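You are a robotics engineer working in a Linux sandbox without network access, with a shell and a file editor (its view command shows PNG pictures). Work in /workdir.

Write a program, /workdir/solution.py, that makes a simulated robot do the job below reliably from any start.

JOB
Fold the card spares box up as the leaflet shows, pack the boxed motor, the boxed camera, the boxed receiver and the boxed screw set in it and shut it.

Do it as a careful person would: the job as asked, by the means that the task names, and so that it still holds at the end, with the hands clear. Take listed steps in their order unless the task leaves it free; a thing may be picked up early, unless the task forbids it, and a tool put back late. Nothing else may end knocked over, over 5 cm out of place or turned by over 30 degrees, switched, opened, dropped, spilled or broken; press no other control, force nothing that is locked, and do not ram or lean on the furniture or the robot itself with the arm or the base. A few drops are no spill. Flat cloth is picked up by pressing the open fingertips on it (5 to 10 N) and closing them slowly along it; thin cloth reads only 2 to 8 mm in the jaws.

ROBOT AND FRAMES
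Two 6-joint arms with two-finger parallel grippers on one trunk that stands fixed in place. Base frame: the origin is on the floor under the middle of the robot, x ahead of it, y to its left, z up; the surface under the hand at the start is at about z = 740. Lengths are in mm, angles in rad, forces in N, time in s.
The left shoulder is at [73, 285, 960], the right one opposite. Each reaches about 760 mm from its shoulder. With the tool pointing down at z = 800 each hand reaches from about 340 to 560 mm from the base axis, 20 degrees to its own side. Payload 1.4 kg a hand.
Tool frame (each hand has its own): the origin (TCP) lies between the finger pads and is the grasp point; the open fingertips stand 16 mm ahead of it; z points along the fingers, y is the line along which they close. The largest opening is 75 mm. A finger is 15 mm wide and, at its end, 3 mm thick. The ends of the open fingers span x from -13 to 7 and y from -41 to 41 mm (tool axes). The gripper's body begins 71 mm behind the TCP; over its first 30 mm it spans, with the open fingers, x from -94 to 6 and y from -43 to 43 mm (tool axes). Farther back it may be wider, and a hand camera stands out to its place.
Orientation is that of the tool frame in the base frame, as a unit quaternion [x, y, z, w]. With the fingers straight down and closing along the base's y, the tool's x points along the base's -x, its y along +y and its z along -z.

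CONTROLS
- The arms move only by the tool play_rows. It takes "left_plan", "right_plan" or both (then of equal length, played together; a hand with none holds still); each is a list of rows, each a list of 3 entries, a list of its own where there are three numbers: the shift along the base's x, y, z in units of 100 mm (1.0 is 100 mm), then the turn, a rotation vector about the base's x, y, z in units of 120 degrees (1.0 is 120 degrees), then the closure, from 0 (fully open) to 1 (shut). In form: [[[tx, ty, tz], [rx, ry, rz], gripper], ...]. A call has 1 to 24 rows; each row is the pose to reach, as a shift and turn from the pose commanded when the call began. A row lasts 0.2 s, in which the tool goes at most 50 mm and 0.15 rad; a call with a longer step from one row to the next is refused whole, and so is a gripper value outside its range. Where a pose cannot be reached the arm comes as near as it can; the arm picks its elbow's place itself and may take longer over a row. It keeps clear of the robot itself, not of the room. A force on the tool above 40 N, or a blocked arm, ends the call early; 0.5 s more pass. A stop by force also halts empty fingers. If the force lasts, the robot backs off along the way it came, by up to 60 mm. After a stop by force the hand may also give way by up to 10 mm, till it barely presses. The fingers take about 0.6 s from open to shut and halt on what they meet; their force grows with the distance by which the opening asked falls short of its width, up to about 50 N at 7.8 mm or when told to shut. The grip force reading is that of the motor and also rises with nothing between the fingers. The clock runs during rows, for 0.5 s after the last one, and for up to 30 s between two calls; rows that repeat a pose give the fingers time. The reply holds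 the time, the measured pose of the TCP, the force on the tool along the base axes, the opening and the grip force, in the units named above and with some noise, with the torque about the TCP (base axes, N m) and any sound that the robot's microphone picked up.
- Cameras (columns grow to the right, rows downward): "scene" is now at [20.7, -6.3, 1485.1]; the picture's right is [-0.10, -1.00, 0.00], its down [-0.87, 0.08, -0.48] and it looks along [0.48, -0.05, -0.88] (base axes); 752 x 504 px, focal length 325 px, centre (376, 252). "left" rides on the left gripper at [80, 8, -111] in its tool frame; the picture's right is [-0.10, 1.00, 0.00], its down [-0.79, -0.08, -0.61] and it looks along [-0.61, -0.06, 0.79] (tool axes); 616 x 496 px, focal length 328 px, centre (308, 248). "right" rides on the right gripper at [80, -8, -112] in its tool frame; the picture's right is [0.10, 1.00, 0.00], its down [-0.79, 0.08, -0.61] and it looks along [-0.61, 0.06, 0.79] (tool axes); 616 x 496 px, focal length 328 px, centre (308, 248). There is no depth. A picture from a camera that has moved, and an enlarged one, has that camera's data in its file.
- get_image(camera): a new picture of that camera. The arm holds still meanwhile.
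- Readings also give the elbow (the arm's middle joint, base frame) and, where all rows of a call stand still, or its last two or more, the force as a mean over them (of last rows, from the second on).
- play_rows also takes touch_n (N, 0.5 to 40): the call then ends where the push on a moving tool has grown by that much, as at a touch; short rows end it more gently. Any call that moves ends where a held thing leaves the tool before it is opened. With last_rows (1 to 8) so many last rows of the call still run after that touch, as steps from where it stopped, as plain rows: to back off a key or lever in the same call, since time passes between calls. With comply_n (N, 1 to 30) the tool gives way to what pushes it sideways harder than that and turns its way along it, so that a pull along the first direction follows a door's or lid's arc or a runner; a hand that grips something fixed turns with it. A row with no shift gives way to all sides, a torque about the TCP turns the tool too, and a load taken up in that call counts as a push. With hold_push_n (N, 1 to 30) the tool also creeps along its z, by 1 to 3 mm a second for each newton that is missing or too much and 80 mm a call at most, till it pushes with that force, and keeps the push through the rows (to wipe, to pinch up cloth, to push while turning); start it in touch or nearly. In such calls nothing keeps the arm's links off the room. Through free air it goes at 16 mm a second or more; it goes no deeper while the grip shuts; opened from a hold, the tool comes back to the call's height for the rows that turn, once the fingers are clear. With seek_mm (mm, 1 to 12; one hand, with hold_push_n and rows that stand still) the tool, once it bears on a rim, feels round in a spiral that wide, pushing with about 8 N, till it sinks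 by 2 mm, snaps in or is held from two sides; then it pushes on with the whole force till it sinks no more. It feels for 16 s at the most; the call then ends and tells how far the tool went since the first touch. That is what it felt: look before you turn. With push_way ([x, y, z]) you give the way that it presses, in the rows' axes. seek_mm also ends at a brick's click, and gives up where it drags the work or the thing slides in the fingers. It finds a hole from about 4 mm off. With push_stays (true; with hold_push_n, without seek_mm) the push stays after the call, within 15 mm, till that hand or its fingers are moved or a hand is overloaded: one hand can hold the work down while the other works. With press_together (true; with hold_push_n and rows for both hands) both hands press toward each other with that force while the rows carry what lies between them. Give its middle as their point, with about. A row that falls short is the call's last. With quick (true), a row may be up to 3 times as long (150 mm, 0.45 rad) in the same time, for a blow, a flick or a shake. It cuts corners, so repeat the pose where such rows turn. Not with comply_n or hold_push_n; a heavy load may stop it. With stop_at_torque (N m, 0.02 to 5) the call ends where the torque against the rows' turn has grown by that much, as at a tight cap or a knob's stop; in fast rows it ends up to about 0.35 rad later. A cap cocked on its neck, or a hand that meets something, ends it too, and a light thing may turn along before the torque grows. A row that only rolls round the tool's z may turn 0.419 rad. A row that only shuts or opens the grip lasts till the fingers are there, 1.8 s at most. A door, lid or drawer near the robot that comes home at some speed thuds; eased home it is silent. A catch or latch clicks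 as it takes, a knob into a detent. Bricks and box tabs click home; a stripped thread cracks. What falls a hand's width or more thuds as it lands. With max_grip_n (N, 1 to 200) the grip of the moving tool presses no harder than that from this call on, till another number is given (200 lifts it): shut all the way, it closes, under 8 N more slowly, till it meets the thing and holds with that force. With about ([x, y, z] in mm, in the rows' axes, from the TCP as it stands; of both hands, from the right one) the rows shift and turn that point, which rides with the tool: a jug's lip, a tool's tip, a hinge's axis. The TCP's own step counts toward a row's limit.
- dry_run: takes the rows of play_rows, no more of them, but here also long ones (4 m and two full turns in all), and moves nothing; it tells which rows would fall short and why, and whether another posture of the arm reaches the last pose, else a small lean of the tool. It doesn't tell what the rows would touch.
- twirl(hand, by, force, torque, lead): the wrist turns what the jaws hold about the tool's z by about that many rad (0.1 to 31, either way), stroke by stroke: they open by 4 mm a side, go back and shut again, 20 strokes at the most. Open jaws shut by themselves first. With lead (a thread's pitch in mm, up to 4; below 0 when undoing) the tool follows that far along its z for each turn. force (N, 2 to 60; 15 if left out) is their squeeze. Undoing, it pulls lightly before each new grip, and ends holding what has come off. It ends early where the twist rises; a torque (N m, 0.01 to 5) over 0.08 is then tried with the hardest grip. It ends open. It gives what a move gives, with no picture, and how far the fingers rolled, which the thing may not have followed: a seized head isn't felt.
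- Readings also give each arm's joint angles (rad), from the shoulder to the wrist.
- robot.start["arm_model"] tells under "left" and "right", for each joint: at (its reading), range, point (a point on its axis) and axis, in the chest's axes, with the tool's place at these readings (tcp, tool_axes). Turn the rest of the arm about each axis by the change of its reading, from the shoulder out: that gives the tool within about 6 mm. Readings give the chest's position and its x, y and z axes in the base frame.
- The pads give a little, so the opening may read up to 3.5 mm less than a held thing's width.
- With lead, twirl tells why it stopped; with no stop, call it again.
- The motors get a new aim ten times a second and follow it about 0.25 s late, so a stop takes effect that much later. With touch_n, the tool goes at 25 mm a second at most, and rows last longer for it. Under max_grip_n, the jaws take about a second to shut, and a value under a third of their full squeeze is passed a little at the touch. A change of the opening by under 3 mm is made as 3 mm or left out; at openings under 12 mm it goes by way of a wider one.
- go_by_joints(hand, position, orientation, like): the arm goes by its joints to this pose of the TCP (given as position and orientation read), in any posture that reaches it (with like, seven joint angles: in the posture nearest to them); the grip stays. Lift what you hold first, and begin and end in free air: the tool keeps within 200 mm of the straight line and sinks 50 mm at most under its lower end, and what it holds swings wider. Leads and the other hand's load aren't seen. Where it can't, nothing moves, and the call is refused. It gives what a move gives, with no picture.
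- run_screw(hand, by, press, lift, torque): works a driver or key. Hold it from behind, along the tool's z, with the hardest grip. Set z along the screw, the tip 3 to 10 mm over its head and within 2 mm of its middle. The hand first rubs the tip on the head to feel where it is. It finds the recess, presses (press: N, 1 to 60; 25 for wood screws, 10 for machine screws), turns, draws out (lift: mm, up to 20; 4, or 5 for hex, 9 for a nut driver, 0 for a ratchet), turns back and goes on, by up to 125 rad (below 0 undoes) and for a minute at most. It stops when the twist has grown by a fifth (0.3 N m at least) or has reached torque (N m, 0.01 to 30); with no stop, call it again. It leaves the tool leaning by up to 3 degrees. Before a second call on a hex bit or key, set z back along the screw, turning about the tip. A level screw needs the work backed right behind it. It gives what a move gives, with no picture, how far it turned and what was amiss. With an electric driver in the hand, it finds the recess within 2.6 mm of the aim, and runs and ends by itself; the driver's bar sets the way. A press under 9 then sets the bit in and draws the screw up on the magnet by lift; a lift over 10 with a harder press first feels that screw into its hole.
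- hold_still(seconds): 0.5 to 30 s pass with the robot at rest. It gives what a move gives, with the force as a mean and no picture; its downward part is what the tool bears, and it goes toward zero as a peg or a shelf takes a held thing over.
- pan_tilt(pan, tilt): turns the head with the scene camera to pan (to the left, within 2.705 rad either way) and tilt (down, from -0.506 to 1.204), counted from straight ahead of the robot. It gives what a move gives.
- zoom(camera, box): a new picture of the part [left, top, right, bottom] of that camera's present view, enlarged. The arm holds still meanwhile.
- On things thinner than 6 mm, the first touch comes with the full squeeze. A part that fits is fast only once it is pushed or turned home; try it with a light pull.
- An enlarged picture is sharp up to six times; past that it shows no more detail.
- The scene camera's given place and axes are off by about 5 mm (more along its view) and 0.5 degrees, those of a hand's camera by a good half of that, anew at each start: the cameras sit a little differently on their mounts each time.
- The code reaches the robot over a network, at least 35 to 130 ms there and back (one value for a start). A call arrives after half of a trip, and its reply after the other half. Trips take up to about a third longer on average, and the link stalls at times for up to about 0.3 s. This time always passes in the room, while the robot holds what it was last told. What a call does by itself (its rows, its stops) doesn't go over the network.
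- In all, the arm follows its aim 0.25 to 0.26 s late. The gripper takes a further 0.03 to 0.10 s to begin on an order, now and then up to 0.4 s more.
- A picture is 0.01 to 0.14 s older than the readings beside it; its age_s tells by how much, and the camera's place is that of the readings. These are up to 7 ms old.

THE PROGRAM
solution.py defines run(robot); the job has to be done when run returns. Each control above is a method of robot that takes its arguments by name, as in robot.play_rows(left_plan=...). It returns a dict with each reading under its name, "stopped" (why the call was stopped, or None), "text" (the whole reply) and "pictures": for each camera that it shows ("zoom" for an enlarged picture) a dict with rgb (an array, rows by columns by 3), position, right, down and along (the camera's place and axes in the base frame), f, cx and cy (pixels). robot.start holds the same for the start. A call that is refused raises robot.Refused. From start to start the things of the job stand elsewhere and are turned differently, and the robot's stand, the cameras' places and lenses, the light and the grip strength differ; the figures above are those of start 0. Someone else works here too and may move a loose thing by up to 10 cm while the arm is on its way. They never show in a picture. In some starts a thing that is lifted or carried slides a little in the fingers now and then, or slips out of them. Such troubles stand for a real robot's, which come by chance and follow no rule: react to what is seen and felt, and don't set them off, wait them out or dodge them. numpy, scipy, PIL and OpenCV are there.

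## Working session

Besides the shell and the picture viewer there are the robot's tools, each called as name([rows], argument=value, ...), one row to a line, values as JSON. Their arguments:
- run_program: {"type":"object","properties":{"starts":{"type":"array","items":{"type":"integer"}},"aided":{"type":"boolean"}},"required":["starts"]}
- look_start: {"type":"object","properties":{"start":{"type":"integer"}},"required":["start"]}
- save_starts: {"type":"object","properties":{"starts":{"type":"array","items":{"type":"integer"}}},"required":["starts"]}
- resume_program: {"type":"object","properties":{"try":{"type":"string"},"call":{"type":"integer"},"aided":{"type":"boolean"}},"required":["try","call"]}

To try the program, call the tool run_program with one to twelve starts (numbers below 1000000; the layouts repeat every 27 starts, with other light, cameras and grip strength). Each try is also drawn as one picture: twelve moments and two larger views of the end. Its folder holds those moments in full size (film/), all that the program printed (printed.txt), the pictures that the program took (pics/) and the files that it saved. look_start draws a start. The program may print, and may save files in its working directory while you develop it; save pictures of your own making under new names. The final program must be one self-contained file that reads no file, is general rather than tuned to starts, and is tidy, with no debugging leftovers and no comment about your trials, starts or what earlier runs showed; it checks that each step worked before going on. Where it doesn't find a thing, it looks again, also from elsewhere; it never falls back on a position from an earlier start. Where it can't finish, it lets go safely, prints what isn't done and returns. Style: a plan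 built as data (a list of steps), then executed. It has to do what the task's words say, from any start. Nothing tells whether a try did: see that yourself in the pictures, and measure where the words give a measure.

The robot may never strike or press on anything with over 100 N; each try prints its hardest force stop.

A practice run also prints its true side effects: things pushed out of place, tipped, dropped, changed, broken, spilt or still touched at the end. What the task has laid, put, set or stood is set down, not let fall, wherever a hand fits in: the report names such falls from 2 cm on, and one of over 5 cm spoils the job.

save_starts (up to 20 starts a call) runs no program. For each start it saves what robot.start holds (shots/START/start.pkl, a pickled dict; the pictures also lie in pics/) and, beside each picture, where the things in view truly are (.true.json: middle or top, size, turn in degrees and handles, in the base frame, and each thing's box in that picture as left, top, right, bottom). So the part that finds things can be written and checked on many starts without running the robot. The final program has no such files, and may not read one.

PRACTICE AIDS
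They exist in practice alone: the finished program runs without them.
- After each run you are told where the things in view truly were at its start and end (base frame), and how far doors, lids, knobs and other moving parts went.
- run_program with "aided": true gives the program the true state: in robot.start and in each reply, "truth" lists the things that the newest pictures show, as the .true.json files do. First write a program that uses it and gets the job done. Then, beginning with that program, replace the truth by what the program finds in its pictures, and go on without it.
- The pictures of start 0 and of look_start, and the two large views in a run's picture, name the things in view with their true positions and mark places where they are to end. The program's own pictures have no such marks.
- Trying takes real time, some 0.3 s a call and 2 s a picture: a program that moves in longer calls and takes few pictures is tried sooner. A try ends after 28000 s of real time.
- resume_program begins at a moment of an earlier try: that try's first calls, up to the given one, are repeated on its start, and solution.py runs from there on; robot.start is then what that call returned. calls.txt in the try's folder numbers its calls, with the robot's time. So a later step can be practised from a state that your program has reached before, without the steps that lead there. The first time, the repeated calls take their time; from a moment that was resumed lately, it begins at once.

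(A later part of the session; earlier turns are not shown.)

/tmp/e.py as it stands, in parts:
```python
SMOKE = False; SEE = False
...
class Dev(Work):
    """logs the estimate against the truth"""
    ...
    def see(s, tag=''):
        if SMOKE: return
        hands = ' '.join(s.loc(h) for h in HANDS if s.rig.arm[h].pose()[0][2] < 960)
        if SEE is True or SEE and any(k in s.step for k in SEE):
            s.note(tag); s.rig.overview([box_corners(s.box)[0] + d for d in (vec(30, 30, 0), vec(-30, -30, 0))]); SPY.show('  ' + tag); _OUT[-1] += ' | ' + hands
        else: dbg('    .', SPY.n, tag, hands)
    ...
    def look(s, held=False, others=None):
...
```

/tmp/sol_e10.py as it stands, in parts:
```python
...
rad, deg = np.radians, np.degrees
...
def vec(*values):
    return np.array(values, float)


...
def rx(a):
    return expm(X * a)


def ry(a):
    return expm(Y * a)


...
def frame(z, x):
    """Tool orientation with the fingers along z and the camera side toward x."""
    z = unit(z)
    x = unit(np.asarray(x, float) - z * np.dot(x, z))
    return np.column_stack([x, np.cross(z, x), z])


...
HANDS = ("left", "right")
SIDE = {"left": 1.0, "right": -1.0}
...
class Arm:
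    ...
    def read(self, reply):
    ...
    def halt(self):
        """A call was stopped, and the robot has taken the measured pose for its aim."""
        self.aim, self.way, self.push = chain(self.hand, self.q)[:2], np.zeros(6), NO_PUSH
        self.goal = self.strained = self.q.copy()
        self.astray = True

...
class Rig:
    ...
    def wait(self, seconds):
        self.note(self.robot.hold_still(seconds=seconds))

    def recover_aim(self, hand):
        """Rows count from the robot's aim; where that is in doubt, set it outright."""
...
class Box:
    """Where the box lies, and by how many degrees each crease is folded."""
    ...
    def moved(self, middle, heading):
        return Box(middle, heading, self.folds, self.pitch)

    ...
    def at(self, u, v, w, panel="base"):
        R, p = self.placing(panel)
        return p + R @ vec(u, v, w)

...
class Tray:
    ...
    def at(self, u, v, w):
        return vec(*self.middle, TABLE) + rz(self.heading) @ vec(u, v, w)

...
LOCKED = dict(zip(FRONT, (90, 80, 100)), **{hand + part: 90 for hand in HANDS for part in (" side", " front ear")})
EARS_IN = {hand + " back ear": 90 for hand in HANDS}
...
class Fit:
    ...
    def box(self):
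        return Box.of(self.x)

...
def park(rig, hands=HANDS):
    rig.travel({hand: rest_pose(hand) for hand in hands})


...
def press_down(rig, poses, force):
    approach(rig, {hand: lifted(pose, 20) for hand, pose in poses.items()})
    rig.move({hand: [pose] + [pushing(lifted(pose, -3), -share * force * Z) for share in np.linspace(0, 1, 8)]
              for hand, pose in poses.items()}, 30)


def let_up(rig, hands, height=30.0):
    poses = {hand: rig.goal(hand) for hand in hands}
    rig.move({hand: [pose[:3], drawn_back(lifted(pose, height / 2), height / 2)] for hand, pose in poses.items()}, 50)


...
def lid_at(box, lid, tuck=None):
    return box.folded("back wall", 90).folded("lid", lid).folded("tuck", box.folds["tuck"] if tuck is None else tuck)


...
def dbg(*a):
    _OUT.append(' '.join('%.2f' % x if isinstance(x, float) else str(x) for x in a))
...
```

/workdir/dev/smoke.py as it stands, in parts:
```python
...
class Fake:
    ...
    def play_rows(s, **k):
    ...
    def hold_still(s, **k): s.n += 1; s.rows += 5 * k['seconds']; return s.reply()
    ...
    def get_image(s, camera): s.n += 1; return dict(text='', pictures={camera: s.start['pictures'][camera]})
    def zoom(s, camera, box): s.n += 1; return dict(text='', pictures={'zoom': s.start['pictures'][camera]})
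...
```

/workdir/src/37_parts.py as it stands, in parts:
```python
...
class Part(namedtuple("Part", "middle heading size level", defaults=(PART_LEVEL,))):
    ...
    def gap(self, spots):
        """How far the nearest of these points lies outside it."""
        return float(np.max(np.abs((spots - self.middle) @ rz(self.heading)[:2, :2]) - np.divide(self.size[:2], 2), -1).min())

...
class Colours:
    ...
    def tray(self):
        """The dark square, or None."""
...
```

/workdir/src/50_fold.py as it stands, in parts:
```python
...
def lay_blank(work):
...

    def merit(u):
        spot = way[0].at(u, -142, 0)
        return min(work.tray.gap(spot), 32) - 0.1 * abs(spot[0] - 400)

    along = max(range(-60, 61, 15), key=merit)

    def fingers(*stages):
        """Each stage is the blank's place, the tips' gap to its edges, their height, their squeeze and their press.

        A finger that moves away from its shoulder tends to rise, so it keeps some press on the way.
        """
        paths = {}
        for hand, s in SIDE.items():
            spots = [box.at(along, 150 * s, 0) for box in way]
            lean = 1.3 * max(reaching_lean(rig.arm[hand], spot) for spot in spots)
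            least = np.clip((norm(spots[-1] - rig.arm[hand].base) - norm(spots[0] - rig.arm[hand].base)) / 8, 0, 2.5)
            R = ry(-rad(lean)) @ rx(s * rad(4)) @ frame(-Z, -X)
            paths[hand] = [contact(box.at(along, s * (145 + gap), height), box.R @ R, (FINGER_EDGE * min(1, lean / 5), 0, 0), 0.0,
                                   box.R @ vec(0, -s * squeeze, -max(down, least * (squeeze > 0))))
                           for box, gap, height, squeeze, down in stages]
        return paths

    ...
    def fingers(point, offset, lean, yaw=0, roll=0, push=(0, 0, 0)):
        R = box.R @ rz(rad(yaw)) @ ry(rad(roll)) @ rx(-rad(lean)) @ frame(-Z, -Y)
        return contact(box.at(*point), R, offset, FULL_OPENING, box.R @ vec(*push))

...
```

```bash
cd /workdir && cat > solution.py <<'E'
def run(robot):
    s = robot.start
    print('right', s['right_position'], s['right_force'])
    r = robot.zoom(camera='scene', box=[330, 170, 510, 330])
    r = robot.get_image(camera='right')
E
sed -n '/^def lid_angle/,$p' src/55_lid.py
```

```text
def lid_angle(work):
    return work.box.folds["back wall"] + work.box.folds["lid"]


def lid_at(box, lid, tuck=None):
    return box.folded("back wall", 90).folded("lid", lid).folded("tuck", box.folds["tuck"] if tuck is None else tuck)


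def lean_lid(work):
    """Hold the box by its front wall and push the back wall upright and the lid a third of the way over."""
    bring_box(work, (-60, 56, 37), "shutting")
    rig, box = work.rig, work.box
    back, lid = box.folds["back wall"], box.folds["lid"]
    outmost, end = np.interp(lid, (8, 25), (248, 185)), max(30, lid + 14)

    def pin(back, lid, force=0.0, down=0.0, gap=0.0):
        there, total = box.folded("back wall", back).folded("lid", lid), back + lid
        lean, spot = np.interp(total, (40, 60, 95, 148), (44, 48, 48, 33)), np.interp(back, (48, 88), (218, outmost))
        R = box.R @ rz(rad(np.interp(total, (80, 112), (14, 0)))) @ rx(-rad(lean)) @ frame(-Z, -Y)
        _, out, _, normal = there.crease("lid")
        return touching(there, "lid", spot, np.interp(total, (70, 105), (68, 45)), R, gap), R, 0.0, force * normal - down * out

    behind = pin(back, lid, gap=12)
    approach(rig, {"left": (behind[0] + 50 * box.R[:, 1], *behind[1:3])}, behind[0][2] + 50)
    rig.move({"left": [behind]}, 50)
    rig.move({"left": [pin(back, lid, 0.2), pin(60, lid + 2, 0.8), pin(75, lid + 4, 1.2), pin(90, lid + 5, 1.7),
                       pin(90, end - 9, 2.3, 0.5), pin(90, end, 2.0, 1.2)]}, 50, rest=1)
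    work.finished.add("closing")
    work.see("120")
    let_go(work, "right", 24.0, 45)
    work.box = lid_at(box, end - 2)


def on_lid(box, lid, down, forward=0.0, rise=0.0):
    """The left hand's open fingertips on the lid, one at its crease: the hand's slope sets the lid's."""
    there = lid_at(box, lid)
    R = there.placing("lid")[0] @ ry(np.pi) @ rx(-rad(np.interp(lid, (62, 80), (37, 30)))) @ frame(-Z, Y)
    return contact(there.at(168.5, 4, 0, "lid") + rise * Z, R, (FINGER_EDGE, 0, 0), FULL_OPENING, box.R @ vec(-forward, 0, -down))


def lower_lid(work):
    """The right hand draws the lid down with a fingertip on either side of its edge; then the left one holds it there."""
    rig, box = work.rig, work.box
    start = lid_angle(work) - 90

    def astride(lid, force=0.0, gap=0.0):
        back = np.interp(lid - start, (0, 20), (box.folds["back wall"], 90))
        there = box.folded("back wall", back).folded("lid", lid + 90 - back)
        turn = box.R @ ry(-rad(np.interp(lid, (28, 66), (-2, 9))))
        half = np.interp(lid - start, (5, 15), (15, 11))
        point = there.at(np.interp(lid, (28, 55), (265, 259)) + half, -34, 0, "tuck") + half * turn[:, 0] + gap * Z
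        return contact(point, turn @ rx(rad(44)) @ frame(-Z, -Y), (FINGER_EDGE, 0, 0), 2 * half, force * there.crease("tuck")[3])

    approach(rig, {"right": astride(start, 0, 22)[:3]}, astride(start, 0, 26)[0][2])
    work.see("above")
    rig.move({"right": [astride(start), astride(start + 5, 1.5)]}, 30, rest=1)
    work.see("astride")
    rig.move({"left": [lifted(drawn_back(rig.goal("left"), 25), 15)]}, 60)
    rig.move({"right": [astride(lid, 1.5) for lid in np.linspace(start + 5, LID_HELD - 4, 5)]}, 40)
    work.see("alone")
    work.box = lid_at(box, LID_HELD - 4)
    work.look(held=True, others=LOWERED)
    box = box.moved(work.box.middle, work.box.heading)
    rig.move({"right": [astride(LID_HELD - 4, 1.5)]}, 30)
    rig.travel({"left": lifted(on_lid(box, 80, 0), 90)})
    rig.move({"left": [on_lid(box, LID_HELD, 0, rise=18)]}, 80)
    rig.move({"left": [on_lid(box, LID_HELD, force) for force in (0, 0, 1.5, 3, 4.5)]}, 30, rest=1)
    work.see("backed")
    rig.move({"right": [astride(LID_HELD - 4, 0, 16)]}, 40)
    work.box = lid_at(box, LID_HELD)
    work.see("held")


def tuck_in(work):
    """Lead the tuck's edge in over the front wall with the flat of a finger, and shut the lid past it."""
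    rig, box = work.rig, work.box
    rise = np.clip((rig.arm["left"].pose()[0] - on_lid(box, LID_HELD, 0)[0])[2], -4, 5)
    arc = [(-98, 85, 0, 0), (-88, 84, 0, 0.3), (-83, 77, 3, 1.8), (-77, 71.5, 7, 2.8), (-70, 67.5, 11, 3.7), (-62, 65, 15, 4.8)]

    def paddle(u, w, lean, push, lift=0.0):
        R = box.R @ ry(-rad(lean)) @ rx(rad(38)) @ frame(-Z, -Y)
        return box.at(u, 8, w), R, 0.0, box.R @ vec(push, 0, lift)

    def reached():
        return (rig.arm["right"].pose()[0] - box.at(0, 0, 0)) @ box.R[:, 0]

    rig.move({"right": [paddle(-100, 118, 0, 0), paddle(-104, 92, 0, 0)]}, 50)
    work.see("before")
    for extra in (1.0, 1.3, 1.6):
        try:
            rig.move({"left": [on_lid(box, LID_HELD, 4.5 + 0.5 * extra * push, 0.8 * extra * push, rise) for *_, push in arc],
                      "right": [paddle(u, w, lean, extra * push) for u, w, lean, push in arc]}, 20, rest=2)
        except Stopped:
            pass
        work.see("sweep")
        if reached() > -68:
            break
        rig.move({"left": [on_lid(box, LID_HELD, 6, 1, rise)], "right": [paddle(-100, 72, 4, 0)]}, 40)
    else:
        raise Failed("the tuck did not go in behind the front wall")
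    rig.move({"left": [on_lid(box, 68, 9, 5, rise / 2), on_lid(box, 76, 14, 6), on_lid(box, 83, 18, 5)],
              "right": [paddle(-63, 62, 17, 5.2, 1), paddle(-65, 60, 20, 5.5, 1.9), paddle(-70, 58, 23, 4.5, 1.6)]}, 15, rest=2)
    work.see("in")
    free = paddle(-82, 64, 25, 0)
    rig.move({"left": [on_lid(box, 83, 18, 1), on_lid(box, 83, 18)], "right": [free, drawn_back(free, 30)]}, 30)
    work.see("off")


def press_lid(work):
    rig, box = work.rig, work.box
    rig.move({"left": [on_lid(box, 89, 18)]}, 15, rest=2)
    work.see("home")
    rig.wait(15)
    let_up(rig, HANDS, 80)
    work.box = lid_at(box, 92, 85)


def lay_lid_back(work):
    """Push the lid back down to the table, which takes the bend out of its crease."""
    bring_box(work, (-60, 56, 37), "second raise")
    rig, box = work.rig, work.box

    def finger(back, lid, gap=0.0):
        there = box.folded("back wall", back).folded("lid", lid)
        R = box.R @ ry(-rad(np.interp(back + lid, (10, 100), (25, 60)))) @ frame(-Z, Y)
        return there.at(175, 45, CARD + gap, "lid"), R, 0.0, -1.5 * there.crease("lid")[3] * (gap == 0)

    back, lid = box.folds["back wall"], box.folds["lid"]
    before = finger(back, lid, 12)
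    approach(rig, {"left": drawn_back(before, 70)})
    rig.move({"left": [before]}, 60)
    rig.move({"left": [finger(back * share, lid) for share in np.linspace(1, 0, 5)] + [finger(0, 6)]}, 40, rest=5)
    work.see("back")
    let_up(rig, ["left"], 90)
    work.box = box.folded("back wall", 4).folded("lid", 8)
    leave_box(work)


def press_home(work):
    """Press on the front wall over both tabs, which seats them fully."""
    rig, box = work.rig, work.box
    press_down(rig, {hand: (box.at(-73, 62 * s, 49), box.R @ rx(-s * rad(29)) @ frame(-Z, s * Y), 6.0) for hand, s in SIDE.items()}, 20)
    rig.wait(3)
    work.see("pressed")
    let_up(rig, HANDS, 60)


def shut_lid(work):
    if lid_angle(work) > AJAR:
        approach(work.rig, {"left": on_lid(work.box, 85, 0, rise=25)})
    else:
        lean_lid(work)
        work.look(held=True)
        work.mark("leant")
        lower_lid(work)
        work.mark("low")
        tuck_in(work)
    press_lid(work)
```

resume_program(try="073_start111", call=46)

```text
start 111: the program ran to its end; ended at 86 s after 2 calls; force stops 0; side effects: spares box left side is still touched; picture: runs/075_start111/film.png
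truly, at the start (base frame, mm): card spares box middle [448.0, 150.0, 741.0], turned -94.0 degrees; boxed motor middle [325.0, -58.0, 759.0], turned -93.0 degrees; card spares box inside top [450.0, 150.0, 743.0], turned -94.0 degrees; boxed camera middle [326.0, -148.0, 758.0], turned -86.0 degrees; boxed receiver middle [417.0, -59.0, 754.0], turned -93.0 degrees; boxed screw set middle [418.0, -149.0, 755.0], turned -85.0 degrees; order tray middle [372.0, -104.0, 745.0], turned -89.0 degrees; card spares box right front ear middle [339.0, 38.0, 741.0], turned to -0.0 degrees (shut 90.0, open 0.0); card spares box inner wall middle [298.0, 160.0, 741.0], turned to 0.0 degrees (shut 90.0, open 0.0); card spares box right side middle [440.0, 32.0, 741.0], turned to 0.0 degrees (shut 90.0, open 0.0); card spares box wall top middle [323.0, 159.0, 741.0], turned to -0.0 degrees (shut 90.0, open 0.0); card spares box front wall middle [349.0, 157.0, 741.0], turned to -0.0 degrees (shut 90.0, open 0.0); card spares box right back ear middle [539.0, 25.0, 741.0], turned to 0.0 degrees (shut 90.0, open 0.0); card spares box left front ear middle [355.0, 276.0, 741.0], turned to -0.0 degrees (shut 90.0, open 0.0); card spares box left side middle [456.0, 269.0, 741.0], turned to 0.0 degrees (shut 90.0, open 0.0); landing pad middle [607.0, -263.0, 764.0], its own corners [[616.0, -269.0, 741.0], [533.0, -175.0, 750.0], [596.0, -212.0, 830.0], [711.0, -377.0, 741.0]], 19% lying open
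truly, at the end (base frame, mm): card spares box middle [450.0, 160.0, 742.0], turned -94.0 degrees; boxed motor middle [325.0, -33.0, 759.0], turned -95.0 degrees; card spares box inside top [452.0, 160.0, 743.0], turned -94.0 degrees; boxed camera middle [322.0, -123.0, 758.0], turned -88.0 degrees; boxed receiver middle [417.0, -37.0, 754.0], turned -95.0 degrees; boxed screw set middle [414.0, -127.0, 755.0], turned -88.0 degrees; card spares box right side middle [442.0, 41.0, 742.0], turned to -0.0 degrees (shut 90.0, open 0.0); card spares box left side middle [458.0, 279.0, 741.0], turned to -0.0 degrees (shut 90.0, open 0.0); card spares box left front ear middle [357.0, 286.0, 742.0], turned to 0.0 degrees (shut 90.0, open 0.0); card spares box right front ear middle [341.0, 48.0, 742.0], turned to 0.0 degrees (shut 90.0, open 0.0); order tray middle [369.0, -80.0, 745.0], turned -92.0 degrees; card spares box right back ear middle [541.0, 35.0, 742.0], turned to 0.0 degrees (shut 90.0, open 0.0); card spares box front wall middle [351.0, 167.0, 742.0], turned to 0.0 degrees (shut 90.0, open 0.0); card spares box left back ear middle [557.0, 272.0, 742.0], turned to 0.0 degrees (shut 90.0, open 0.0); card spares box wall top middle [325.0, 169.0, 742.0], turned to -0.0 degrees (shut 90.0, open 0.0); card spares box inner wall middle [300.0, 170.0, 742.0], turned to -0.0 degrees (shut 90.0, open 0.0)
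truly, parts that move: card spares box right front ear turns from 90 (shut) to 0 (open) degrees: -0 at the start, -0 to -0 on the way, 0 at the end; card spares box inner wall turns from 90 (shut) to 0 (open) degrees: 0 at the start, 0 to 0 on the way, -0 at the end; card spares box right side turns from 90 (shut) to 0 (open) degrees: 0 at the start, 0 to 0 on the way, -0 at the end; card spares box wall top turns from 90 (shut) to 0 (open) degrees: -0 at the start, -0 to -0 on the way, -0 at the end; card spares box front wall turns from 90 (shut) to 0 (open) degrees: -0 at the start, -0 to -0 on the way, 0 at the end; card spares box right back ear turns from 90 (shut) to 0 (open) degrees: 0 at the start, 0 to 0 on the way, 0 at the end; card spares box left front ear turns from 90 (shut) to 0 (open) degrees: -0 at the start, -0 to -0 on the way, 0 at the end; card spares box left side turns from 90 (shut) to 0 (open) degrees: 0 at the start, 0 to 0 on the way, -0 at the end
right [405.7, 43.9, 767.1] [-2.8, -2.4, 0.9]
```

```bash
cd /workdir && python3 - <<'E'
p='src/50_fold.py'; s=open(p).read()
old=s[s.index("    def merit(u):\n        spot = way[0].at(u, -142, 0)"):s.index("    def fingers(*stages):")]
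new='''    def merit(u):
        """The right finger needs room between the blank and the tray, and should not have to reach far."""
        spot = way[0].at(u, -142, 0)
        return np.interp(work.tray.gap(spot), (0, 24, 32), (0, 60, 68)) - 0.1 * abs(spot[0] - 400)

    def past_tray(box):
        shift = next((shift for shift in range(0, 30, 2) if work.tray.gap(box.at(along, -145, 0) + shift * Y) > 20), 30)
        return box.moved(box.middle + (0, shift), box.heading)

    along = max(range(-60, 61, 15), key=merit)
    way[1:-1] = map(past_tray, way[1:-1])

'''
s=s.replace(old,new); open(p,'w').write(s)
E
tail -14 runs/073_start111/calls.txt; cat dev/q.py | head -20; ls runs/073_start111/pics | tail -8
```

```text
459 1175.1 s play_rows
460 1177.0 s play_rows
461 1192.5 s hold_still
462 1195.2 s play_rows
463 1200.2 s play_rows
464 1200.3 s zoom
465 1202.7 s play_rows
466 1207.5 s play_rows
467 1209.6 s play_rows
468 1212.6 s play_rows
469 1216.2 s hold_still
470 1218.8 s play_rows
471 1223.8 s play_rows
472 1223.9 s zoom
"""q.py RUN a b hand: joints per call"""
import sys
exec(open('/workdir/dev/ds.py').read())
L=pickle.load(open(sorted(glob.glob('/workdir/runs/%s*'%sys.argv[1]))[-1]+'/log.pkl','rb')); h={'l':'left','r':'right'}[sys.argv[4]]
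for r in L['log']:
    if int(sys.argv[2])<=r['n']<=int(sys.argv[3]) and 'left_position' in r:
        q=np.delete(np.array(r[h+'_joint angles']),2); p,R=chain(h,q)[:2]
        print(r['n'],'t%.1f'%r['t'],'tcp',p.round().astype(int),'z',R[:,2].round(2).tolist(),'q',deg(q).round().astype(int),'w',r[h+'_width'],r[h+'_finger_force'],'F',np.round(r[h+'_force']).astype(int))
497_zoom.json
497_zoom.png
505_zoom.json
505_zoom.png
521_zoom.json
521_zoom.png
529_zoom.json
529_zoom.png
```

```bash
cd /workdir && cat > solution.py <<'E'
def run(robot):
    s = robot.start
    for h in ('left', 'right'):
        print(h, s[h + '_position'], s[h + '_force'], s[h + '_width'])
    robot.zoom(camera='scene', box=[270, 180, 430, 320])
    robot.zoom(camera='left', box=[170, 150, 450, 400])
    robot.zoom(camera='right', box=[170, 150, 450, 400])
    robot.get_image(camera='left')
    robot.get_image(camera='right')
E
```

```text
(no output)
```

resume_program(try="073_start111", call=469)

```text
start 111: the program ran to its end; ended at 1217 s after 5 calls; force stops 0; side effects: spares tray was pushed out of place; spares box roll is still touched; spares box inner is still touched; picture: runs/076_start111/film.png
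truly, at the start (base frame, mm): card spares box middle [448.0, 150.0, 741.0], turned -94.0 degrees; boxed motor middle [325.0, -58.0, 759.0], turned -93.0 degrees; card spares box inside top [450.0, 150.0, 743.0], turned -94.0 degrees; boxed camera middle [326.0, -148.0, 758.0], turned -86.0 degrees; boxed receiver middle [417.0, -59.0, 754.0], turned -93.0 degrees; boxed screw set middle [418.0, -149.0, 755.0], turned -85.0 degrees; order tray middle [372.0, -104.0, 745.0], turned -89.0 degrees; card spares box right front ear middle [339.0, 38.0, 741.0], turned to -0.0 degrees (shut 90.0, open 0.0); card spares box inner wall middle [298.0, 160.0, 741.0], turned to 0.0 degrees (shut 90.0, open 0.0); card spares box right side middle [440.0, 32.0, 741.0], turned to 0.0 degrees (shut 90.0, open 0.0); card spares box wall top middle [323.0, 159.0, 741.0], turned to -0.0 degrees (shut 90.0, open 0.0); card spares box front wall middle [349.0, 157.0, 741.0], turned to -0.0 degrees (shut 90.0, open 0.0); card spares box right back ear middle [539.0, 25.0, 741.0], turned to 0.0 degrees (shut 90.0, open 0.0); card spares box left front ear middle [355.0, 276.0, 741.0], turned to -0.0 degrees (shut 90.0, open 0.0); card spares box left side middle [456.0, 269.0, 741.0], turned to 0.0 degrees (shut 90.0, open 0.0); landing pad middle [607.0, -263.0, 764.0], its own corners [[616.0, -269.0, 741.0], [533.0, -175.0, 750.0], [596.0, -212.0, 830.0], [711.0, -377.0, 741.0]], 19% lying open
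truly, at the end (base frame, mm): card spares box middle [358.0, 152.0, 742.0], turned -78.0 degrees; card spares box inside top [360.0, 152.0, 743.0], turned -78.0 degrees; card spares box left front ear middle [272.0, 203.0, 764.0], turned to 89.6 degrees (shut 90.0, open 0.0); card spares box right front ear middle [300.0, 70.0, 764.0], turned to 89.6 degrees (shut 90.0, open 0.0); card spares box wall top middle [286.0, 137.0, 787.0], turned to 80.9 degrees (shut 90.0, open 0.0); card spares box inner wall middle [289.0, 137.0, 765.0], turned to 99.1 degrees (shut 90.0, open 0.0); card spares box front wall middle [283.0, 136.0, 764.0], turned to 89.6 degrees (shut 90.0, open 0.0); card spares box lid flap middle [294.0, 138.0, 762.0], turned to 83.1 degrees (shut 90.0, open 0.0); card spares box right side middle [378.0, 58.0, 764.0], turned to 90.2 degrees (shut 90.0, open 0.0); card spares box left side middle [338.0, 246.0, 764.0], turned to 90.5 degrees (shut 90.0, open 0.0); card spares box right lid wing middle [382.0, 62.0, 766.0], turned to 87.9 degrees (shut 90.0, open 0.0); card spares box left lid wing middle [344.0, 243.0, 766.0], turned to 88.0 degrees (shut 90.0, open 0.0); card spares box lid middle [365.0, 153.0, 783.0], turned to 95.3 degrees (shut 90.0, open 0.0); order tray middle [305.0, -78.0, 745.0], turned -98.0 degrees
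truly, parts that move: card spares box right front ear turns from 90 (shut) to 0 (open) degrees: -0 at the start, -26.6 to 153.8 on the way, 89.6 at the end; card spares box inner wall turns from 90 (shut) to 0 (open) degrees: 0 at the start, 0 to 111.2 on the way, 99.1 at the end; card spares box right side turns from 90 (shut) to 0 (open) degrees: 0 at the start, 0 to 147.2 on the way, 90.2 at the end; card spares box wall top turns from 90 (shut) to 0 (open) degrees: -0 at the start, -0 to 97.8 on the way, 80.9 at the end; card spares box front wall turns from 90 (shut) to 0 (open) degrees: -0 at the start, -4.4 to 94.1 on the way, 89.6 at the end; card spares box right back ear turns from 90 (shut) to 0 (open) degrees: 0 at the start, -27.1 to 169.9 on the way, 89.4 at the end; card spares box left front ear turns from 90 (shut) to 0 (open) degrees: -0 at the start, -21.6 to 139.7 on the way, 89.6 at the end; card spares box left side turns from 90 (shut) to 0 (open) degrees: 0 at the start, 0 to 145.4 on the way, 90.5 at the end
left [267.1, 203.0, 802.2] [0.1, 2.2, 26.9] 6.0
right [299.7, 65.7, 798.3] [0.5, -1.1, 25.7] 6.0
```

```bash
cd /workdir && python3 dev/m.py 076_start111 3 520 '*'; ls runs/076_start111/pics
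```

```text
/workdir/runs/076_start111 5 (1560, 696)
530_zoom.json
530_zoom.png
531_zoom.json
531_zoom.png
532_zoom.json
532_zoom.png
533_left.json
533_left.png
534_right.json
534_right.png
```

View /workdir/pics/m.png

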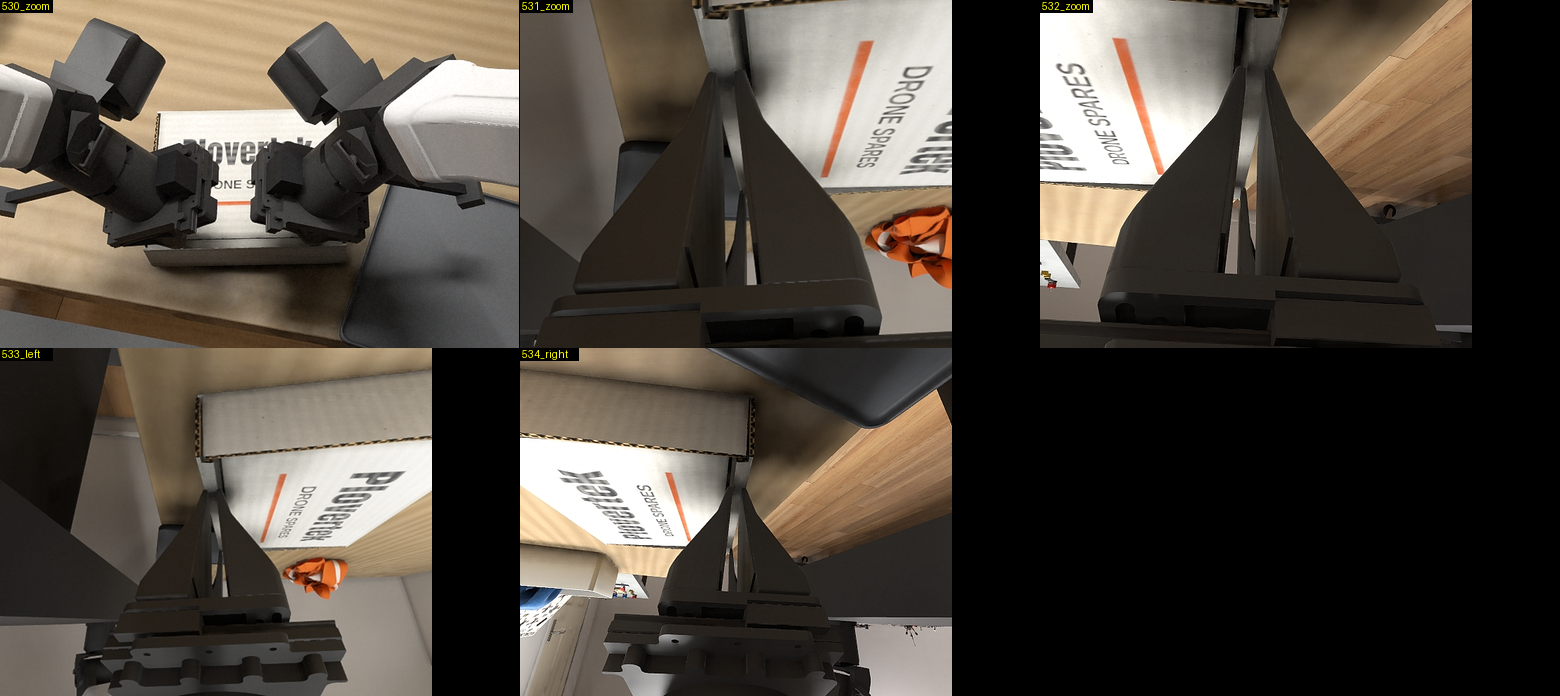

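```bash
cd /workdir && cat > solution.py <<'E'
import numpy as np
def run(robot):
    a = np.radians(12); u = np.array([np.cos(a), np.sin(a), 0]); v = np.array([-np.sin(a), np.cos(a), 0]); Z = np.array([0, 0, 1.])
    def go(rows):
        plan = [[list(p / 100), list(v * t / 120), 0.92] for p, t in rows]
        r = robot.play_rows(left_plan=plan, right_plan=plan)
        print(r['stopped'], [(r[h + '_position'], r[h + '_force']) for h in ('left', 'right')])
        return r
    go([(Z * 6 * k, 0) for k in range(1, 6)] + [(Z * 30 + u * 1.2 * k, 5 * k) for k in (1, 2)])
    go([(-Z * 3 * k, 0) for k in range(1, 11)])
    r = robot.hold_still(seconds=3)
    print([(r[h + '_position'], r[h + '_force']) for h in ('left', 'right')])
    robot.zoom(camera='left', box=[170, 150, 450, 400])
    robot.zoom(camera='right', box=[170, 150, 450, 400])
E
```

```text
(no output)
```

resume_program(try="073_start111", call=469)

```text
start 111: the program ran to its end; ended at 1225 s after 5 calls; force stops 0; side effects: spares tray was pushed out of place; spares box roll is still touched; spares box inner is still touched; spares box left side is still touched; picture: runs/077_start111/film.png
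truly, at the start (base frame, mm): card spares box middle [448.0, 150.0, 741.0], turned -94.0 degrees; boxed motor middle [325.0, -58.0, 759.0], turned -93.0 degrees; card spares box inside top [450.0, 150.0, 743.0], turned -94.0 degrees; boxed camera middle [326.0, -148.0, 758.0], turned -86.0 degrees; boxed receiver middle [417.0, -59.0, 754.0], turned -93.0 degrees; boxed screw set middle [418.0, -149.0, 755.0], turned -85.0 degrees; order tray middle [372.0, -104.0, 745.0], turned -89.0 degrees; card spares box right front ear middle [339.0, 38.0, 741.0], turned to -0.0 degrees (shut 90.0, open 0.0); card spares box inner wall middle [298.0, 160.0, 741.0], turned to 0.0 degrees (shut 90.0, open 0.0); card spares box right side middle [440.0, 32.0, 741.0], turned to 0.0 degrees (shut 90.0, open 0.0); card spares box wall top middle [323.0, 159.0, 741.0], turned to -0.0 degrees (shut 90.0, open 0.0); card spares box front wall middle [349.0, 157.0, 741.0], turned to -0.0 degrees (shut 90.0, open 0.0); card spares box right back ear middle [539.0, 25.0, 741.0], turned to 0.0 degrees (shut 90.0, open 0.0); card spares box left front ear middle [355.0, 276.0, 741.0], turned to -0.0 degrees (shut 90.0, open 0.0); card spares box left side middle [456.0, 269.0, 741.0], turned to 0.0 degrees (shut 90.0, open 0.0); landing pad middle [607.0, -263.0, 764.0], its own corners [[616.0, -269.0, 741.0], [533.0, -175.0, 750.0], [596.0, -212.0, 830.0], [711.0, -377.0, 741.0]], 19% lying open
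truly, at the end (base frame, mm): card spares box middle [336.0, 158.0, 742.0], turned -67.0 degrees; card spares box inside top [338.0, 159.0, 743.0], turned -67.0 degrees; card spares box right front ear middle [295.0, 67.0, 764.0], turned to 89.6 degrees (shut 90.0, open 0.0); card spares box wall top middle [269.0, 130.0, 787.0], turned to 85.0 degrees (shut 90.0, open 0.0); card spares box left side middle [299.0, 247.0, 764.0], turned to 90.5 degrees (shut 90.0, open 0.0); card spares box inner wall middle [272.0, 131.0, 765.0], turned to 95.5 degrees (shut 90.0, open 0.0); card spares box front wall middle [265.0, 129.0, 764.0], turned to 89.5 degrees (shut 90.0, open 0.0); card spares box lid flap middle [276.0, 133.0, 762.0], turned to 82.6 degrees (shut 90.0, open 0.0); card spares box right side middle [374.0, 70.0, 764.0], turned to 90.2 degrees (shut 90.0, open 0.0); card spares box left lid wing middle [305.0, 246.0, 766.0], turned to 88.0 degrees (shut 90.0, open 0.0); card spares box right lid wing middle [377.0, 75.0, 766.0], turned to 87.9 degrees (shut 90.0, open 0.0); card spares box lid middle [343.0, 161.0, 783.0], turned to 95.3 degrees (shut 90.0, open 0.0); order tray middle [305.0, -78.0, 745.0], turned -98.0 degrees
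truly, parts that move: card spares box right front ear turns from 90 (shut) to 0 (open) degrees: -0 at the start, -0 to 89.6 on the way, 89.6 at the end; card spares box inner wall turns from 90 (shut) to 0 (open) degrees: 0 at the start, 0 to 99.1 on the way, 95.5 at the end; card spares box right side turns from 90 (shut) to 0 (open) degrees: 0 at the start, 0 to 90.2 on the way, 90.2 at the end; card spares box wall top turns from 90 (shut) to 0 (open) degrees: -0 at the start, -0 to 85 on the way, 85 at the end; card spares box front wall turns from 90 (shut) to 0 (open) degrees: -0 at the start, -0 to 89.5 on the way, 89.5 at the end; card spares box right back ear turns from 90 (shut) to 0 (open) degrees: 0 at the start, 0 to 0 on the way, 0 at the end; card spares box left front ear turns from 90 (shut) to 0 (open) degrees: -0 at the start, -0 to -0 on the way, -0 at the end; card spares box left side turns from 90 (shut) to 0 (open) degrees: 0 at the start, 0 to 90.5 on the way, 90.5 at the end
None [([222.1, 233.1, 802.2], [-2.4, -0.9, 0.4]), ([300.0, 63.2, 802.1], [0.3, 4.0, 12.7])]
None [([222.4, 234.0, 782.2], [-0.9, 1.4, 9.4]), ([297.5, 61.7, 797.4], [-0.2, -0.2, 24.6])]
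[([222.1, 234.2, 781.7], [0.6, 1.7, 8.7]), ([297.4, 61.9, 797.6], [0.2, -0.6, 25.1])]
```

```bash
cd /workdir && cat src/20_arm.py; cat dev/b.sh; grep -n "def mark" -A12 dev/dbg.py; grep -n "def run" -A25 dev/dbg.py
```

```text
# ---------------------------------------------------------------- arms

HANDS = ("left", "right")
SIDE = {"left": 1.0, "right": -1.0}
OTHER = {"left": "right", "right": "left"}
JOINT_LOW = vec(-2.583, -1.536, 0.42, -1.536, 0.035, -2.059)
JOINT_HIGH = vec(3.019, 2.059, 3.054, 1.536, 3.107, 2.059)
TOOL_AT_ZERO = np.array([[0.0, 0, 1], [0, 1, 0], [-1, 0, 0]])
WRIST_TO_TCP = vec(44, 0, 166.3)
TCP_TO_TIP = vec(0, 0, 16)
FULL_OPENING = 75.0
JOINT_GIVE = 1e-3 / vec(80, 80, 80, 12, 12, 10)
MOST_GIVE = 122.0
WRIST_FLEX = vec(0, 0, 0, 0.11, 0.11, 0)
ELBOW_ALONE = vec(0, -0.49, 1, -0.51, 0, 0)
NO_PUSH = np.zeros(3)
BODY_FRONT, BODY_ROOM = 147.0, 43.0
HAND_BULK = np.array([(10, 45, -71), (10, -45, -71), (-85, 40, -71), (-85, -40, -71), (100, 0, -115)])
BALL = np.array([unit(np.subtract(corner, 1)) for corner in np.ndindex(3, 3, 3)])


def chain(hand, q):
    """TCP position and orientation, and each joint's point and axis."""
    s = -SIDE[hand]
    base = vec(60, 300 * SIDE[hand], 960)
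    R0 = rz(s * q[0])
    R1 = R0 @ ry(q[1])
    R2 = R1 @ ry(q[2] - np.pi / 2)
    R3 = R2 @ ry(q[3])
    R4 = R3 @ rz(-s * (q[4] - np.pi / 2))
    R = R4 @ rx(s * q[5]) @ TOOL_AT_ZERO
    shoulder = base + 20 * R0[:, 0]
    elbow = shoulder + 264 * R1[:, 2]
    forearm = elbow + R2 @ vec(245, 0, 60)
    wrist = forearm + 74 * R3[:, 0]
    points = np.array([base, shoulder, elbow, forearm, wrist, wrist])
    axes = np.array([s * Z, R0[:, 1], R0[:, 1], R0[:, 1], -s * R3[:, 2], s * R4[:, 0]])
    return wrist + R @ WRIST_TO_TCP, R, points, axes


def inverse(hand, p, R):
    """Joint angles for a TCP pose; beyond reach the elbow comes out straight."""
    s = -SIDE[hand]
    w = p - R @ WRIST_TO_TCP - vec(60, 300 * SIDE[hand], 960)
    yaw = np.arctan2(w[1], w[0])
    M = rz(-yaw) @ R @ TOOL_AT_ZERO.T
    pitch, swing = np.arctan2(-M[2, 0], M[0, 0]), np.arcsin(np.clip(M[1, 0], -1, 1))
    M = rz(-swing) @ ry(-pitch) @ M
    out, up = np.hypot(w[0], w[1]) - 20 - 74 * np.cos(pitch), w[2] + 74 * np.sin(pitch)
    a, b, d = 264.0, np.hypot(245, 60), np.hypot(out, up)
    q1 = np.arctan2(out, up) - np.arccos(np.clip((a * a + d * d - b * b) / (2 * a * d), -1, 1))
    q2 = np.pi - np.arccos(np.clip((a * a + b * b - d * d) / (2 * a * b), -1, 1)) + np.arctan2(60, 245)
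    return vec(s * yaw, q1, q2, pitch - q1 - q2 + np.pi / 2, np.pi / 2 - s * swing,
               s * np.arctan2(M[2, 1], M[1, 1]))


def slack(q):
    """How far the nearest joint is from its end, in rad."""
    return float(np.minimum(q - JOINT_LOW, JOINT_HIGH - q).min())


class Arm:
    """One arm: where its fingertips truly are, and how its joints trail their aim.

    error holds joint offsets (6), base turn (3) and shift (3), camera turn (3)
    and shift (3), and the wrist's droop under its own weight.
    """

    ERROR_MEAN = np.r_[np.zeros(18), rad(0.55)]
    ERROR_SPREAD = np.r_[rad([0.2, 0.5, 0.6, 5, 3, 3]), rad([0.7, 0.7, 1.0]), 25, 15, 6,
                         rad([0.3] * 3), 2.5, 2.5, 3, rad(0.15)]

    def __init__(self, hand, start):
        self.hand = hand
        self.base = vec(60, 300 * SIDE[hand], 900)
        self.error = self.ERROR_MEAN.copy()
        self.read(start)
        p, R = chain(hand, self.q)[:2]
        self.aim = (p, R)
        self.goal, self.strained, self.push = self.q.copy(), self.q.copy(), NO_PUSH
        self.opening = float(start[hand + "_width"])
        self.way, self.astray = np.zeros(6), False
        self.band = rad([0.35, 1.6, 0.85, 0.9, 0.9, 0.9])
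        self.bias = np.zeros(6)
        lens = Camera.of(start["pictures"][hand])
        self.mount = (R.T @ (lens.p - p), R.T @ lens.R)

    def read(self, reply):
        q = np.delete(np.array(reply[self.hand + "_joint angles"], float), 2)
        p, _, points, axes = chain(self.hand, q)
        jacobian = np.cross(axes, p - points).T
        miss = np.array(reply[self.hand + "_position"]) - p
        self.q = q + jacobian.T @ np.linalg.solve(jacobian @ jacobian.T + 1e4 * np.eye(3), miss)
        self.width, self.grip = float(reply[self.hand + "_width"]), float(reply[self.hand + "_finger_force"])
        self.force = np.array(reply[self.hand + "_force"], float)

    def offsets(self, q, error):
        _, R, points, axes = chain(self.hand, q)
        hand_mass = points[4] + 59 * R[:, 2]
        link_mass = (points[3] + points[4]) / 2
        droop = np.zeros(6)
        droop[3] = np.cross(hand_mass - points[3] + 0.45 * (link_mass - points[3]), -Z) @ axes[3]
        droop[4] = np.cross(hand_mass - points[4], -Z) @ axes[4]
        return error[:6] + error[18] * 0.00981 * droop

    def pose(self, q=None, error=None):
        """True pose of the point midway between the fingertips."""
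        q = self.q + WRIST_FLEX * (self.q - self.strained) if q is None else q
        error = self.error if error is None else error
        p, R = chain(self.hand, q + self.offsets(q, error))[:2]
        lean = expm(error[6:9])
        return self.base + lean @ (p + R @ TCP_TO_TIP - self.base) + error[9:12], lean @ R

    def joints(self, tip, R):
        """Joint readings at which the fingertips truly have this pose."""
        lean = expm(self.error[6:9]).T
        p = self.base + lean @ (tip - R @ TCP_TO_TIP - self.error[9:12] - self.base)
        q = inverse(self.hand, p, lean @ R)
        return q - self.offsets(q, self.error)

    def body_gap(self, tip, R):
        """How far ahead of the robot's own body the hand is at this pose, as the robot reckons it."""
        p, R = chain(self.hand, self.joints(tip, R))[:2]
        return (p + HAND_BULK @ R.T)[:, 0].min() - BODY_FRONT

    def lens(self, q=None, error=None):
        """True pose of the hand camera."""
        error = self.error if error is None else error
        tip, R = self.pose(q, error)
        return tip + R @ (self.mount[0] + error[15:18] - TCP_TO_TIP), R @ expm(error[12:15]) @ self.mount[1]

    def hulls(self):
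        """Clouds of points whose hulls cover the hand and the links."""
        tip, R = self.pose()
        _, _, points, axes = chain(self.hand, self.q + self.offsets(self.q, self.error))
        points = self.base + (points - self.base) @ expm(self.error[6:9]).T + self.error[9:12]
        shoulder, elbow, forearm, wrist = points[1:5]
        jaws = [(x, y * min(46, self.width / 2 + 4 + 0.26 * z), -z) for z, flare in ((0, 7), (54, 58), (72, 95), (112, 95))
                for x in (-flare, 8) for y in (-1, 1)]
        bulge = 62 * unit(np.cross(forearm - elbow, axes[1]))
        rods = [(tip + R @ vec(-44, 0, -100), wrist, 42), (tip + R @ vec(0, 0, -133), tip + R @ vec(85, 0, -131), 22),
                (wrist, wrist + 64 * SIDE[self.hand] * axes[4], 44), (wrist, forearm, 48), (forearm, elbow + bulge, 46),
                (elbow, shoulder, 58)]
        return [tip + np.array(jaws) @ R.T] + [np.r_[a + radius * BALL, b + radius * BALL] for a, b, radius in rods]

    def lead(self, q, push):
        """The aim that draws the joints to q against their friction, the fingertips pushing with that force."""
        q = q + max(0.0, JOINT_LOW[2] + 0.06 - q[2]) * ELBOW_ALONE
        self.goal, self.push = q, push
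        p, R, points, axes = chain(self.hand, q)
        levers = np.cross(axes, p + R @ TCP_TO_TIP - points)
        give = JOINT_GIVE * (1 + WRIST_FLEX) * (levers @ push)
        q = q + give * MOST_GIVE / max(MOST_GIVE, norm(give @ levers))
        self.way = np.clip(self.way + (q - self.strained) / rad(0.12), -1, 1)
        self.strained = q
        aim = np.clip(q + self.way * self.band + self.bias, JOINT_LOW - 0.05 * np.eye(6)[2] + 0.02, JOINT_HIGH - 0.02)
        return chain(self.hand, aim)[:2]

    def row(self, p, R, opening):
        """The row that takes the aim to this pose."""
        return [((p - self.aim[0]) / 100).tolist(), (logm(R @ self.aim[1].T) / rad(120)).tolist(),
                float(np.clip(1 - opening / FULL_OPENING, 0, 1))]

    def halt(self):
        """A call was stopped, and the robot has taken the measured pose for its aim."""
        self.aim, self.way, self.push = chain(self.hand, self.q)[:2], np.zeros(6), NO_PUSH
        self.goal = self.strained = self.q.copy()
        self.astray = True

    def learn(self):
        """After a move through free air, adapt to what each joint fell short by."""
        short = np.clip(self.goal - self.q, -rad(1), rad(1)) * (np.abs(self.way) > 0.99)
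        self.band = np.clip(self.band + 0.2 * short * self.way, rad(0.1), rad(2.5))
        self.bias += 0.15 * short


class Rig:
    """Both arms and the cameras, in true coordinates."""

    def __init__(self, robot):
        self.robot = robot
        self.arm = {hand: Arm(hand, robot.start) for hand in HANDS}
        self.scene = Camera.of(robot.start["pictures"]["scene"])
        self.heard = []

    def note(self, reply):
        for arm in self.arm.values():
            arm.read(reply)
        self.heard += re.findall(r"\w+", reply.get("heard") or "")
        return reply

    def send(self, rows, **options):
        """Play rows of (joint angles, opening, push) for one or both hands."""
        aims = {hand: [(*self.arm[hand].lead(q, push), opening, push) for q, opening, push in rows[hand]]
                for hand in rows}
        last = {hand: (*self.arm[hand].aim, self.arm[hand].opening, NO_PUSH) for hand in rows}
        aims = subdivide(last, aims, 49.0, 0.148)
        played, total, misses = 0, len(next(iter(aims.values()))), 0
        while played < total:
            count = min(24, total - played)
            plans = {hand + "_plan": [self.arm[hand].row(*aim[:3]) for aim in aims[hand][played:played + count]]
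                     for hand in rows}
            reply = self.note(self.robot.play_rows(**plans, **options))
            short = re.search(r"(\w+) hand out of reach.*?row (\d+)", reply["text"])
            played += int(short.group(2)) if short else count
            for hand in rows:
                *self.arm[hand].aim, self.arm[hand].opening = aims[hand][played - 1][:3]
            if short:
                self.arm[short.group(1)].astray, misses = True, misses + 1
            if reply["stopped"] or misses > 8:
                for arm in self.arm.values():
                    arm.halt()
                raise Stopped(reply["stopped"] or "a pose was out of reach")

    def wait(self, seconds):
        self.note(self.robot.hold_still(seconds=seconds))

    def recover_aim(self, hand):
        """Rows count from the robot's aim; where that is in doubt, set it outright."""
        arm = self.arm[hand]
        try:
            self.note(self.robot.go_by_joints(hand=hand, position=arm.aim[0].tolist(), like=np.insert(arm.q, 2, 0).tolist(),
                                              orientation=Rotation.from_matrix(arm.aim[1]).as_quat().tolist()))
            arm.astray = False
        except self.robot.Refused:
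            pass

    def goal(self, hand):
        arm = self.arm[hand]
        return (*arm.pose(arm.goal), arm.opening, arm.push)

    def move(self, paths, speed=150.0, rest=0, **options):
        """Lead the fingertips through (point, orientation, opening, push); None keeps the value before."""
        dense = subdivide({hand: self.goal(hand) for hand in paths}, paths, speed * 0.2, min(0.11, speed / 500))
        rows = {hand: [(self.arm[hand].joints(p, R), *more) for p, R, *more in dense[hand]] for hand in paths}
        self.send({hand: r + r[-1:] * rest for hand, r in rows.items()}, **options)

    def travel(self, goals, speed=200.0):
        """Go straight to poses in free air, turning each wrist the way its joints allow."""
        paths = {}
        for hand, (p, R, opening, *_) in goals.items():
            arm = self.arm[hand]
            p0, q0, q1 = self.goal(hand)[0], arm.goal, arm.joints(p, R)
            way = [(p0 + t * (p - p0), arm.pose(q0 + t * (q1 - q0))[1]) for t in (0.2, 0.4, 0.6, 0.8, 0.94, 0.985, 1)]
            gaps = [min(BODY_ROOM, arm.body_gap(*pose)) for pose in (self.goal(hand)[:2], *way)]
            paths[hand] = [(spot + max(0, min(gaps[0], gaps[-1]) - gap) * X, turn, opening) for (spot, turn), gap in zip(way, gaps[1:])]
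        self.move(paths, speed)
        for hand, (p, *_) in goals.items():
            if not self.arm[hand].astray:
                self.arm[hand].learn()
            elif p[2] > TABLE + 150:
                self.recover_aim(hand)

    def look(self, hand):
        """A picture of a hand camera, with that camera's true pose."""
        picture = self.robot.get_image(camera=hand)["pictures"][hand]
        return Camera.of(picture).placed(*self.arm[hand].lens())

    def turn_head(self, pan):
        self.note(self.robot.pan_tilt(pan=pan, tilt=1.08))
        self.scene = Camera.of(self.robot.get_image(camera="scene")["pictures"]["scene"])

    def overview(self, points):
        """An enlarged picture of the scene camera that holds these points."""
        height, width = self.scene.rgb.shape[:2]
        pixels = self.scene.project(np.reshape(points, (-1, 3)))
        size = vec(width, height)
        half = size * min(0.5, max(np.max(np.ptp(pixels, axis=0) / size) / 2, 1 / 12))
        middle = np.clip((pixels.min(0) + pixels.max(0)) / 2, half, size - half)
        box = [int(round(v)) for v in np.r_[middle - half, middle + half]]
        picture = self.robot.zoom(camera="scene", box=box)["pictures"]["zoom"]
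        return Camera.of(picture).placed(self.scene.p, self.scene.R)


def subdivide(start, paths, shift, turn):
    """Fill in equally long lists of poses so that no step exceeds shift and turn."""
    dense = {hand: [] for hand in paths}
    for poses in zip(*paths.values()):
        end = {hand: tuple(old if new is None else new for new, old in zip((*pose, NO_PUSH), start[hand]))
               for hand, pose in zip(paths, poses)}
        steps = {hand: (end[hand][0] - start[hand][0], logm(end[hand][1] @ start[hand][1].T),
                        end[hand][3] - start[hand][3]) for hand in paths}
        count = max(1, *(int(np.ceil(max(norm(d) / shift, norm(w) / turn, norm(f) / shift)))
                         for d, w, f in steps.values()))
        for hand, (d, w, f) in steps.items():
            p, R, opening, push = start[hand]
            dense[hand] += [(p + t * d, expm(t * w) @ R, opening + t * (end[hand][2] - opening), push + t * f)
                            for t in np.arange(1, count + 1) / count]
        start = end
    return dense


#!/bin/bash
# b.sh EXP.py [RUN TAG]...
cd /workdir; e=$1; shift
{ cat src/*.py dev/dbg.py
python3 - "$@" <<'P'
import pickle,zlib,base64,glob,sys
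A=[a for a in sys.argv[1:] if a]; S=[]
for run,tag in zip(A[::2],A[1::2]):
    r=(glob.glob('runs/'+run) or sorted(glob.glob('runs/%s*'%run)))[-1]; s=dict(pickle.load(open(r+'/log.pkl','rb'))['states'][tag],tag=tag)
    S.append(base64.b64encode(zlib.compress(pickle.dumps(s))).decode()); print('resume',r[5:],s['n'],file=sys.stderr)
print('STATES = %r; STATE = STATES[0] if STATES else None'%S)
P
cat $e; } > solution.py
python3 -c "import solution"
37:def mark(rig, tag, **extra):
38-    SPY.states[tag] = dict(n=SPY.n, arms={h: pickle.loads(pickle.dumps(rig.arm[h].__dict__)) for h in HANDS}, scene=(rig.scene.p, rig.scene.R, rig.scene.f, rig.scene.centre), extra=pickle.loads(pickle.dumps(extra)))
39-    dbg('MARK', tag, 'call', SPY.n)
40-def begin(robot):
41-    global SPY
42-    if STATE is None:
43-        SPY = Spy(robot); return Rig(SPY), None
44-    sts = [pickle.loads(zlib.decompress(base64.b64decode(t))) for t in STATES]
45-    st = sts[0] if SMOKE else min(sts, key=lambda t: sum(norm(t['arms'][h]['q'] - np.delete(robot.start[h + '_joint angles'], 2)) for h in HANDS))
46-    globals()['TAG'] = st['tag']
47-    SPY = Spy(robot, st['n']); rig = Rig.__new__(Rig); rig.robot = SPY; rig.heard = []; rig.arm = {}
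48-    for h in HANDS:
49-        rig.arm[h] = Arm.__new__(Arm); rig.arm[h].__dict__.update(dict(dict(strained=st['arms'][h]['goal'], push=NO_PUSH, astray=True), **st['arms'][h]))
52:def run(robot):
53-    rig, st = begin(robot)
54-    try: experiment(rig, st)
55-    except Exception: dbg(traceback.format_exc()[-700:]); print('EXC')
56-    try: SPY.tag = 'end'; rig.overview([(x, y, TABLE) for x in (120, 820) for y in (-250, 500)])
57-    except Exception: pass
58-    pickle.dump(dict(log=SPY.log, cams=SPY.cams, states=SPY.states), open('log.pkl', 'wb'))
59-    open('out.txt', 'w').write('\n'.join(l for l in _OUT if l) + '\n')
```

```bash
cd /workdir && cat > dev/e12.py <<'E'
SEE = ['press']
def press2(work, u, lean, opening, force):
    rig, box = work.rig, work.box
    press_down(rig, {hand: (box.at(u, 62 * s, 49), box.R @ ry(rad(lean)) @ rx(-s * rad(29)) @ frame(-Z, s * Y), opening) for hand, s in SIDE.items()}, force)
    rig.wait(3)
    work.see("pressed")
    let_up(rig, HANDS, 60)
def experiment(rig, st):
    w = Dev(rig, st); w.step = 'press'
    if not SMOKE:
        for h in HANDS:
            a = rig.arm[h]; a.read(rig.robot.start); a.halt(); a.opening = a.width; rig.recover_aim(h)
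    w.finished |= {'click', 'closing'}
    w.box = w.seen = lid_at(Box(vec(362, 152), rad(11), {**w.box.folds, **LOCKED, **EARS_IN, 'left wing': 88, 'right wing': 88}), 95, 83)
    w.look()
    for args in VARIANTS:
        dbg('variant', args)
        press2(w, *args); park(rig); w.look()
VARIANTS = [(-72.5, 10, 6.0, 20), (-71, 0, 0.0, 20), (-72.5, 10, 6.0, 27)]
E
LAY="3" dev/go dev/e12.py 074 end 2>&1 | tail
```

```text
resume 074_start111 52
lag right press2 3:-126 (1) turn 21 j1 10
hands aim press2 3:10 (1) finger/finger
smoke done 74 calls 261 rows
```

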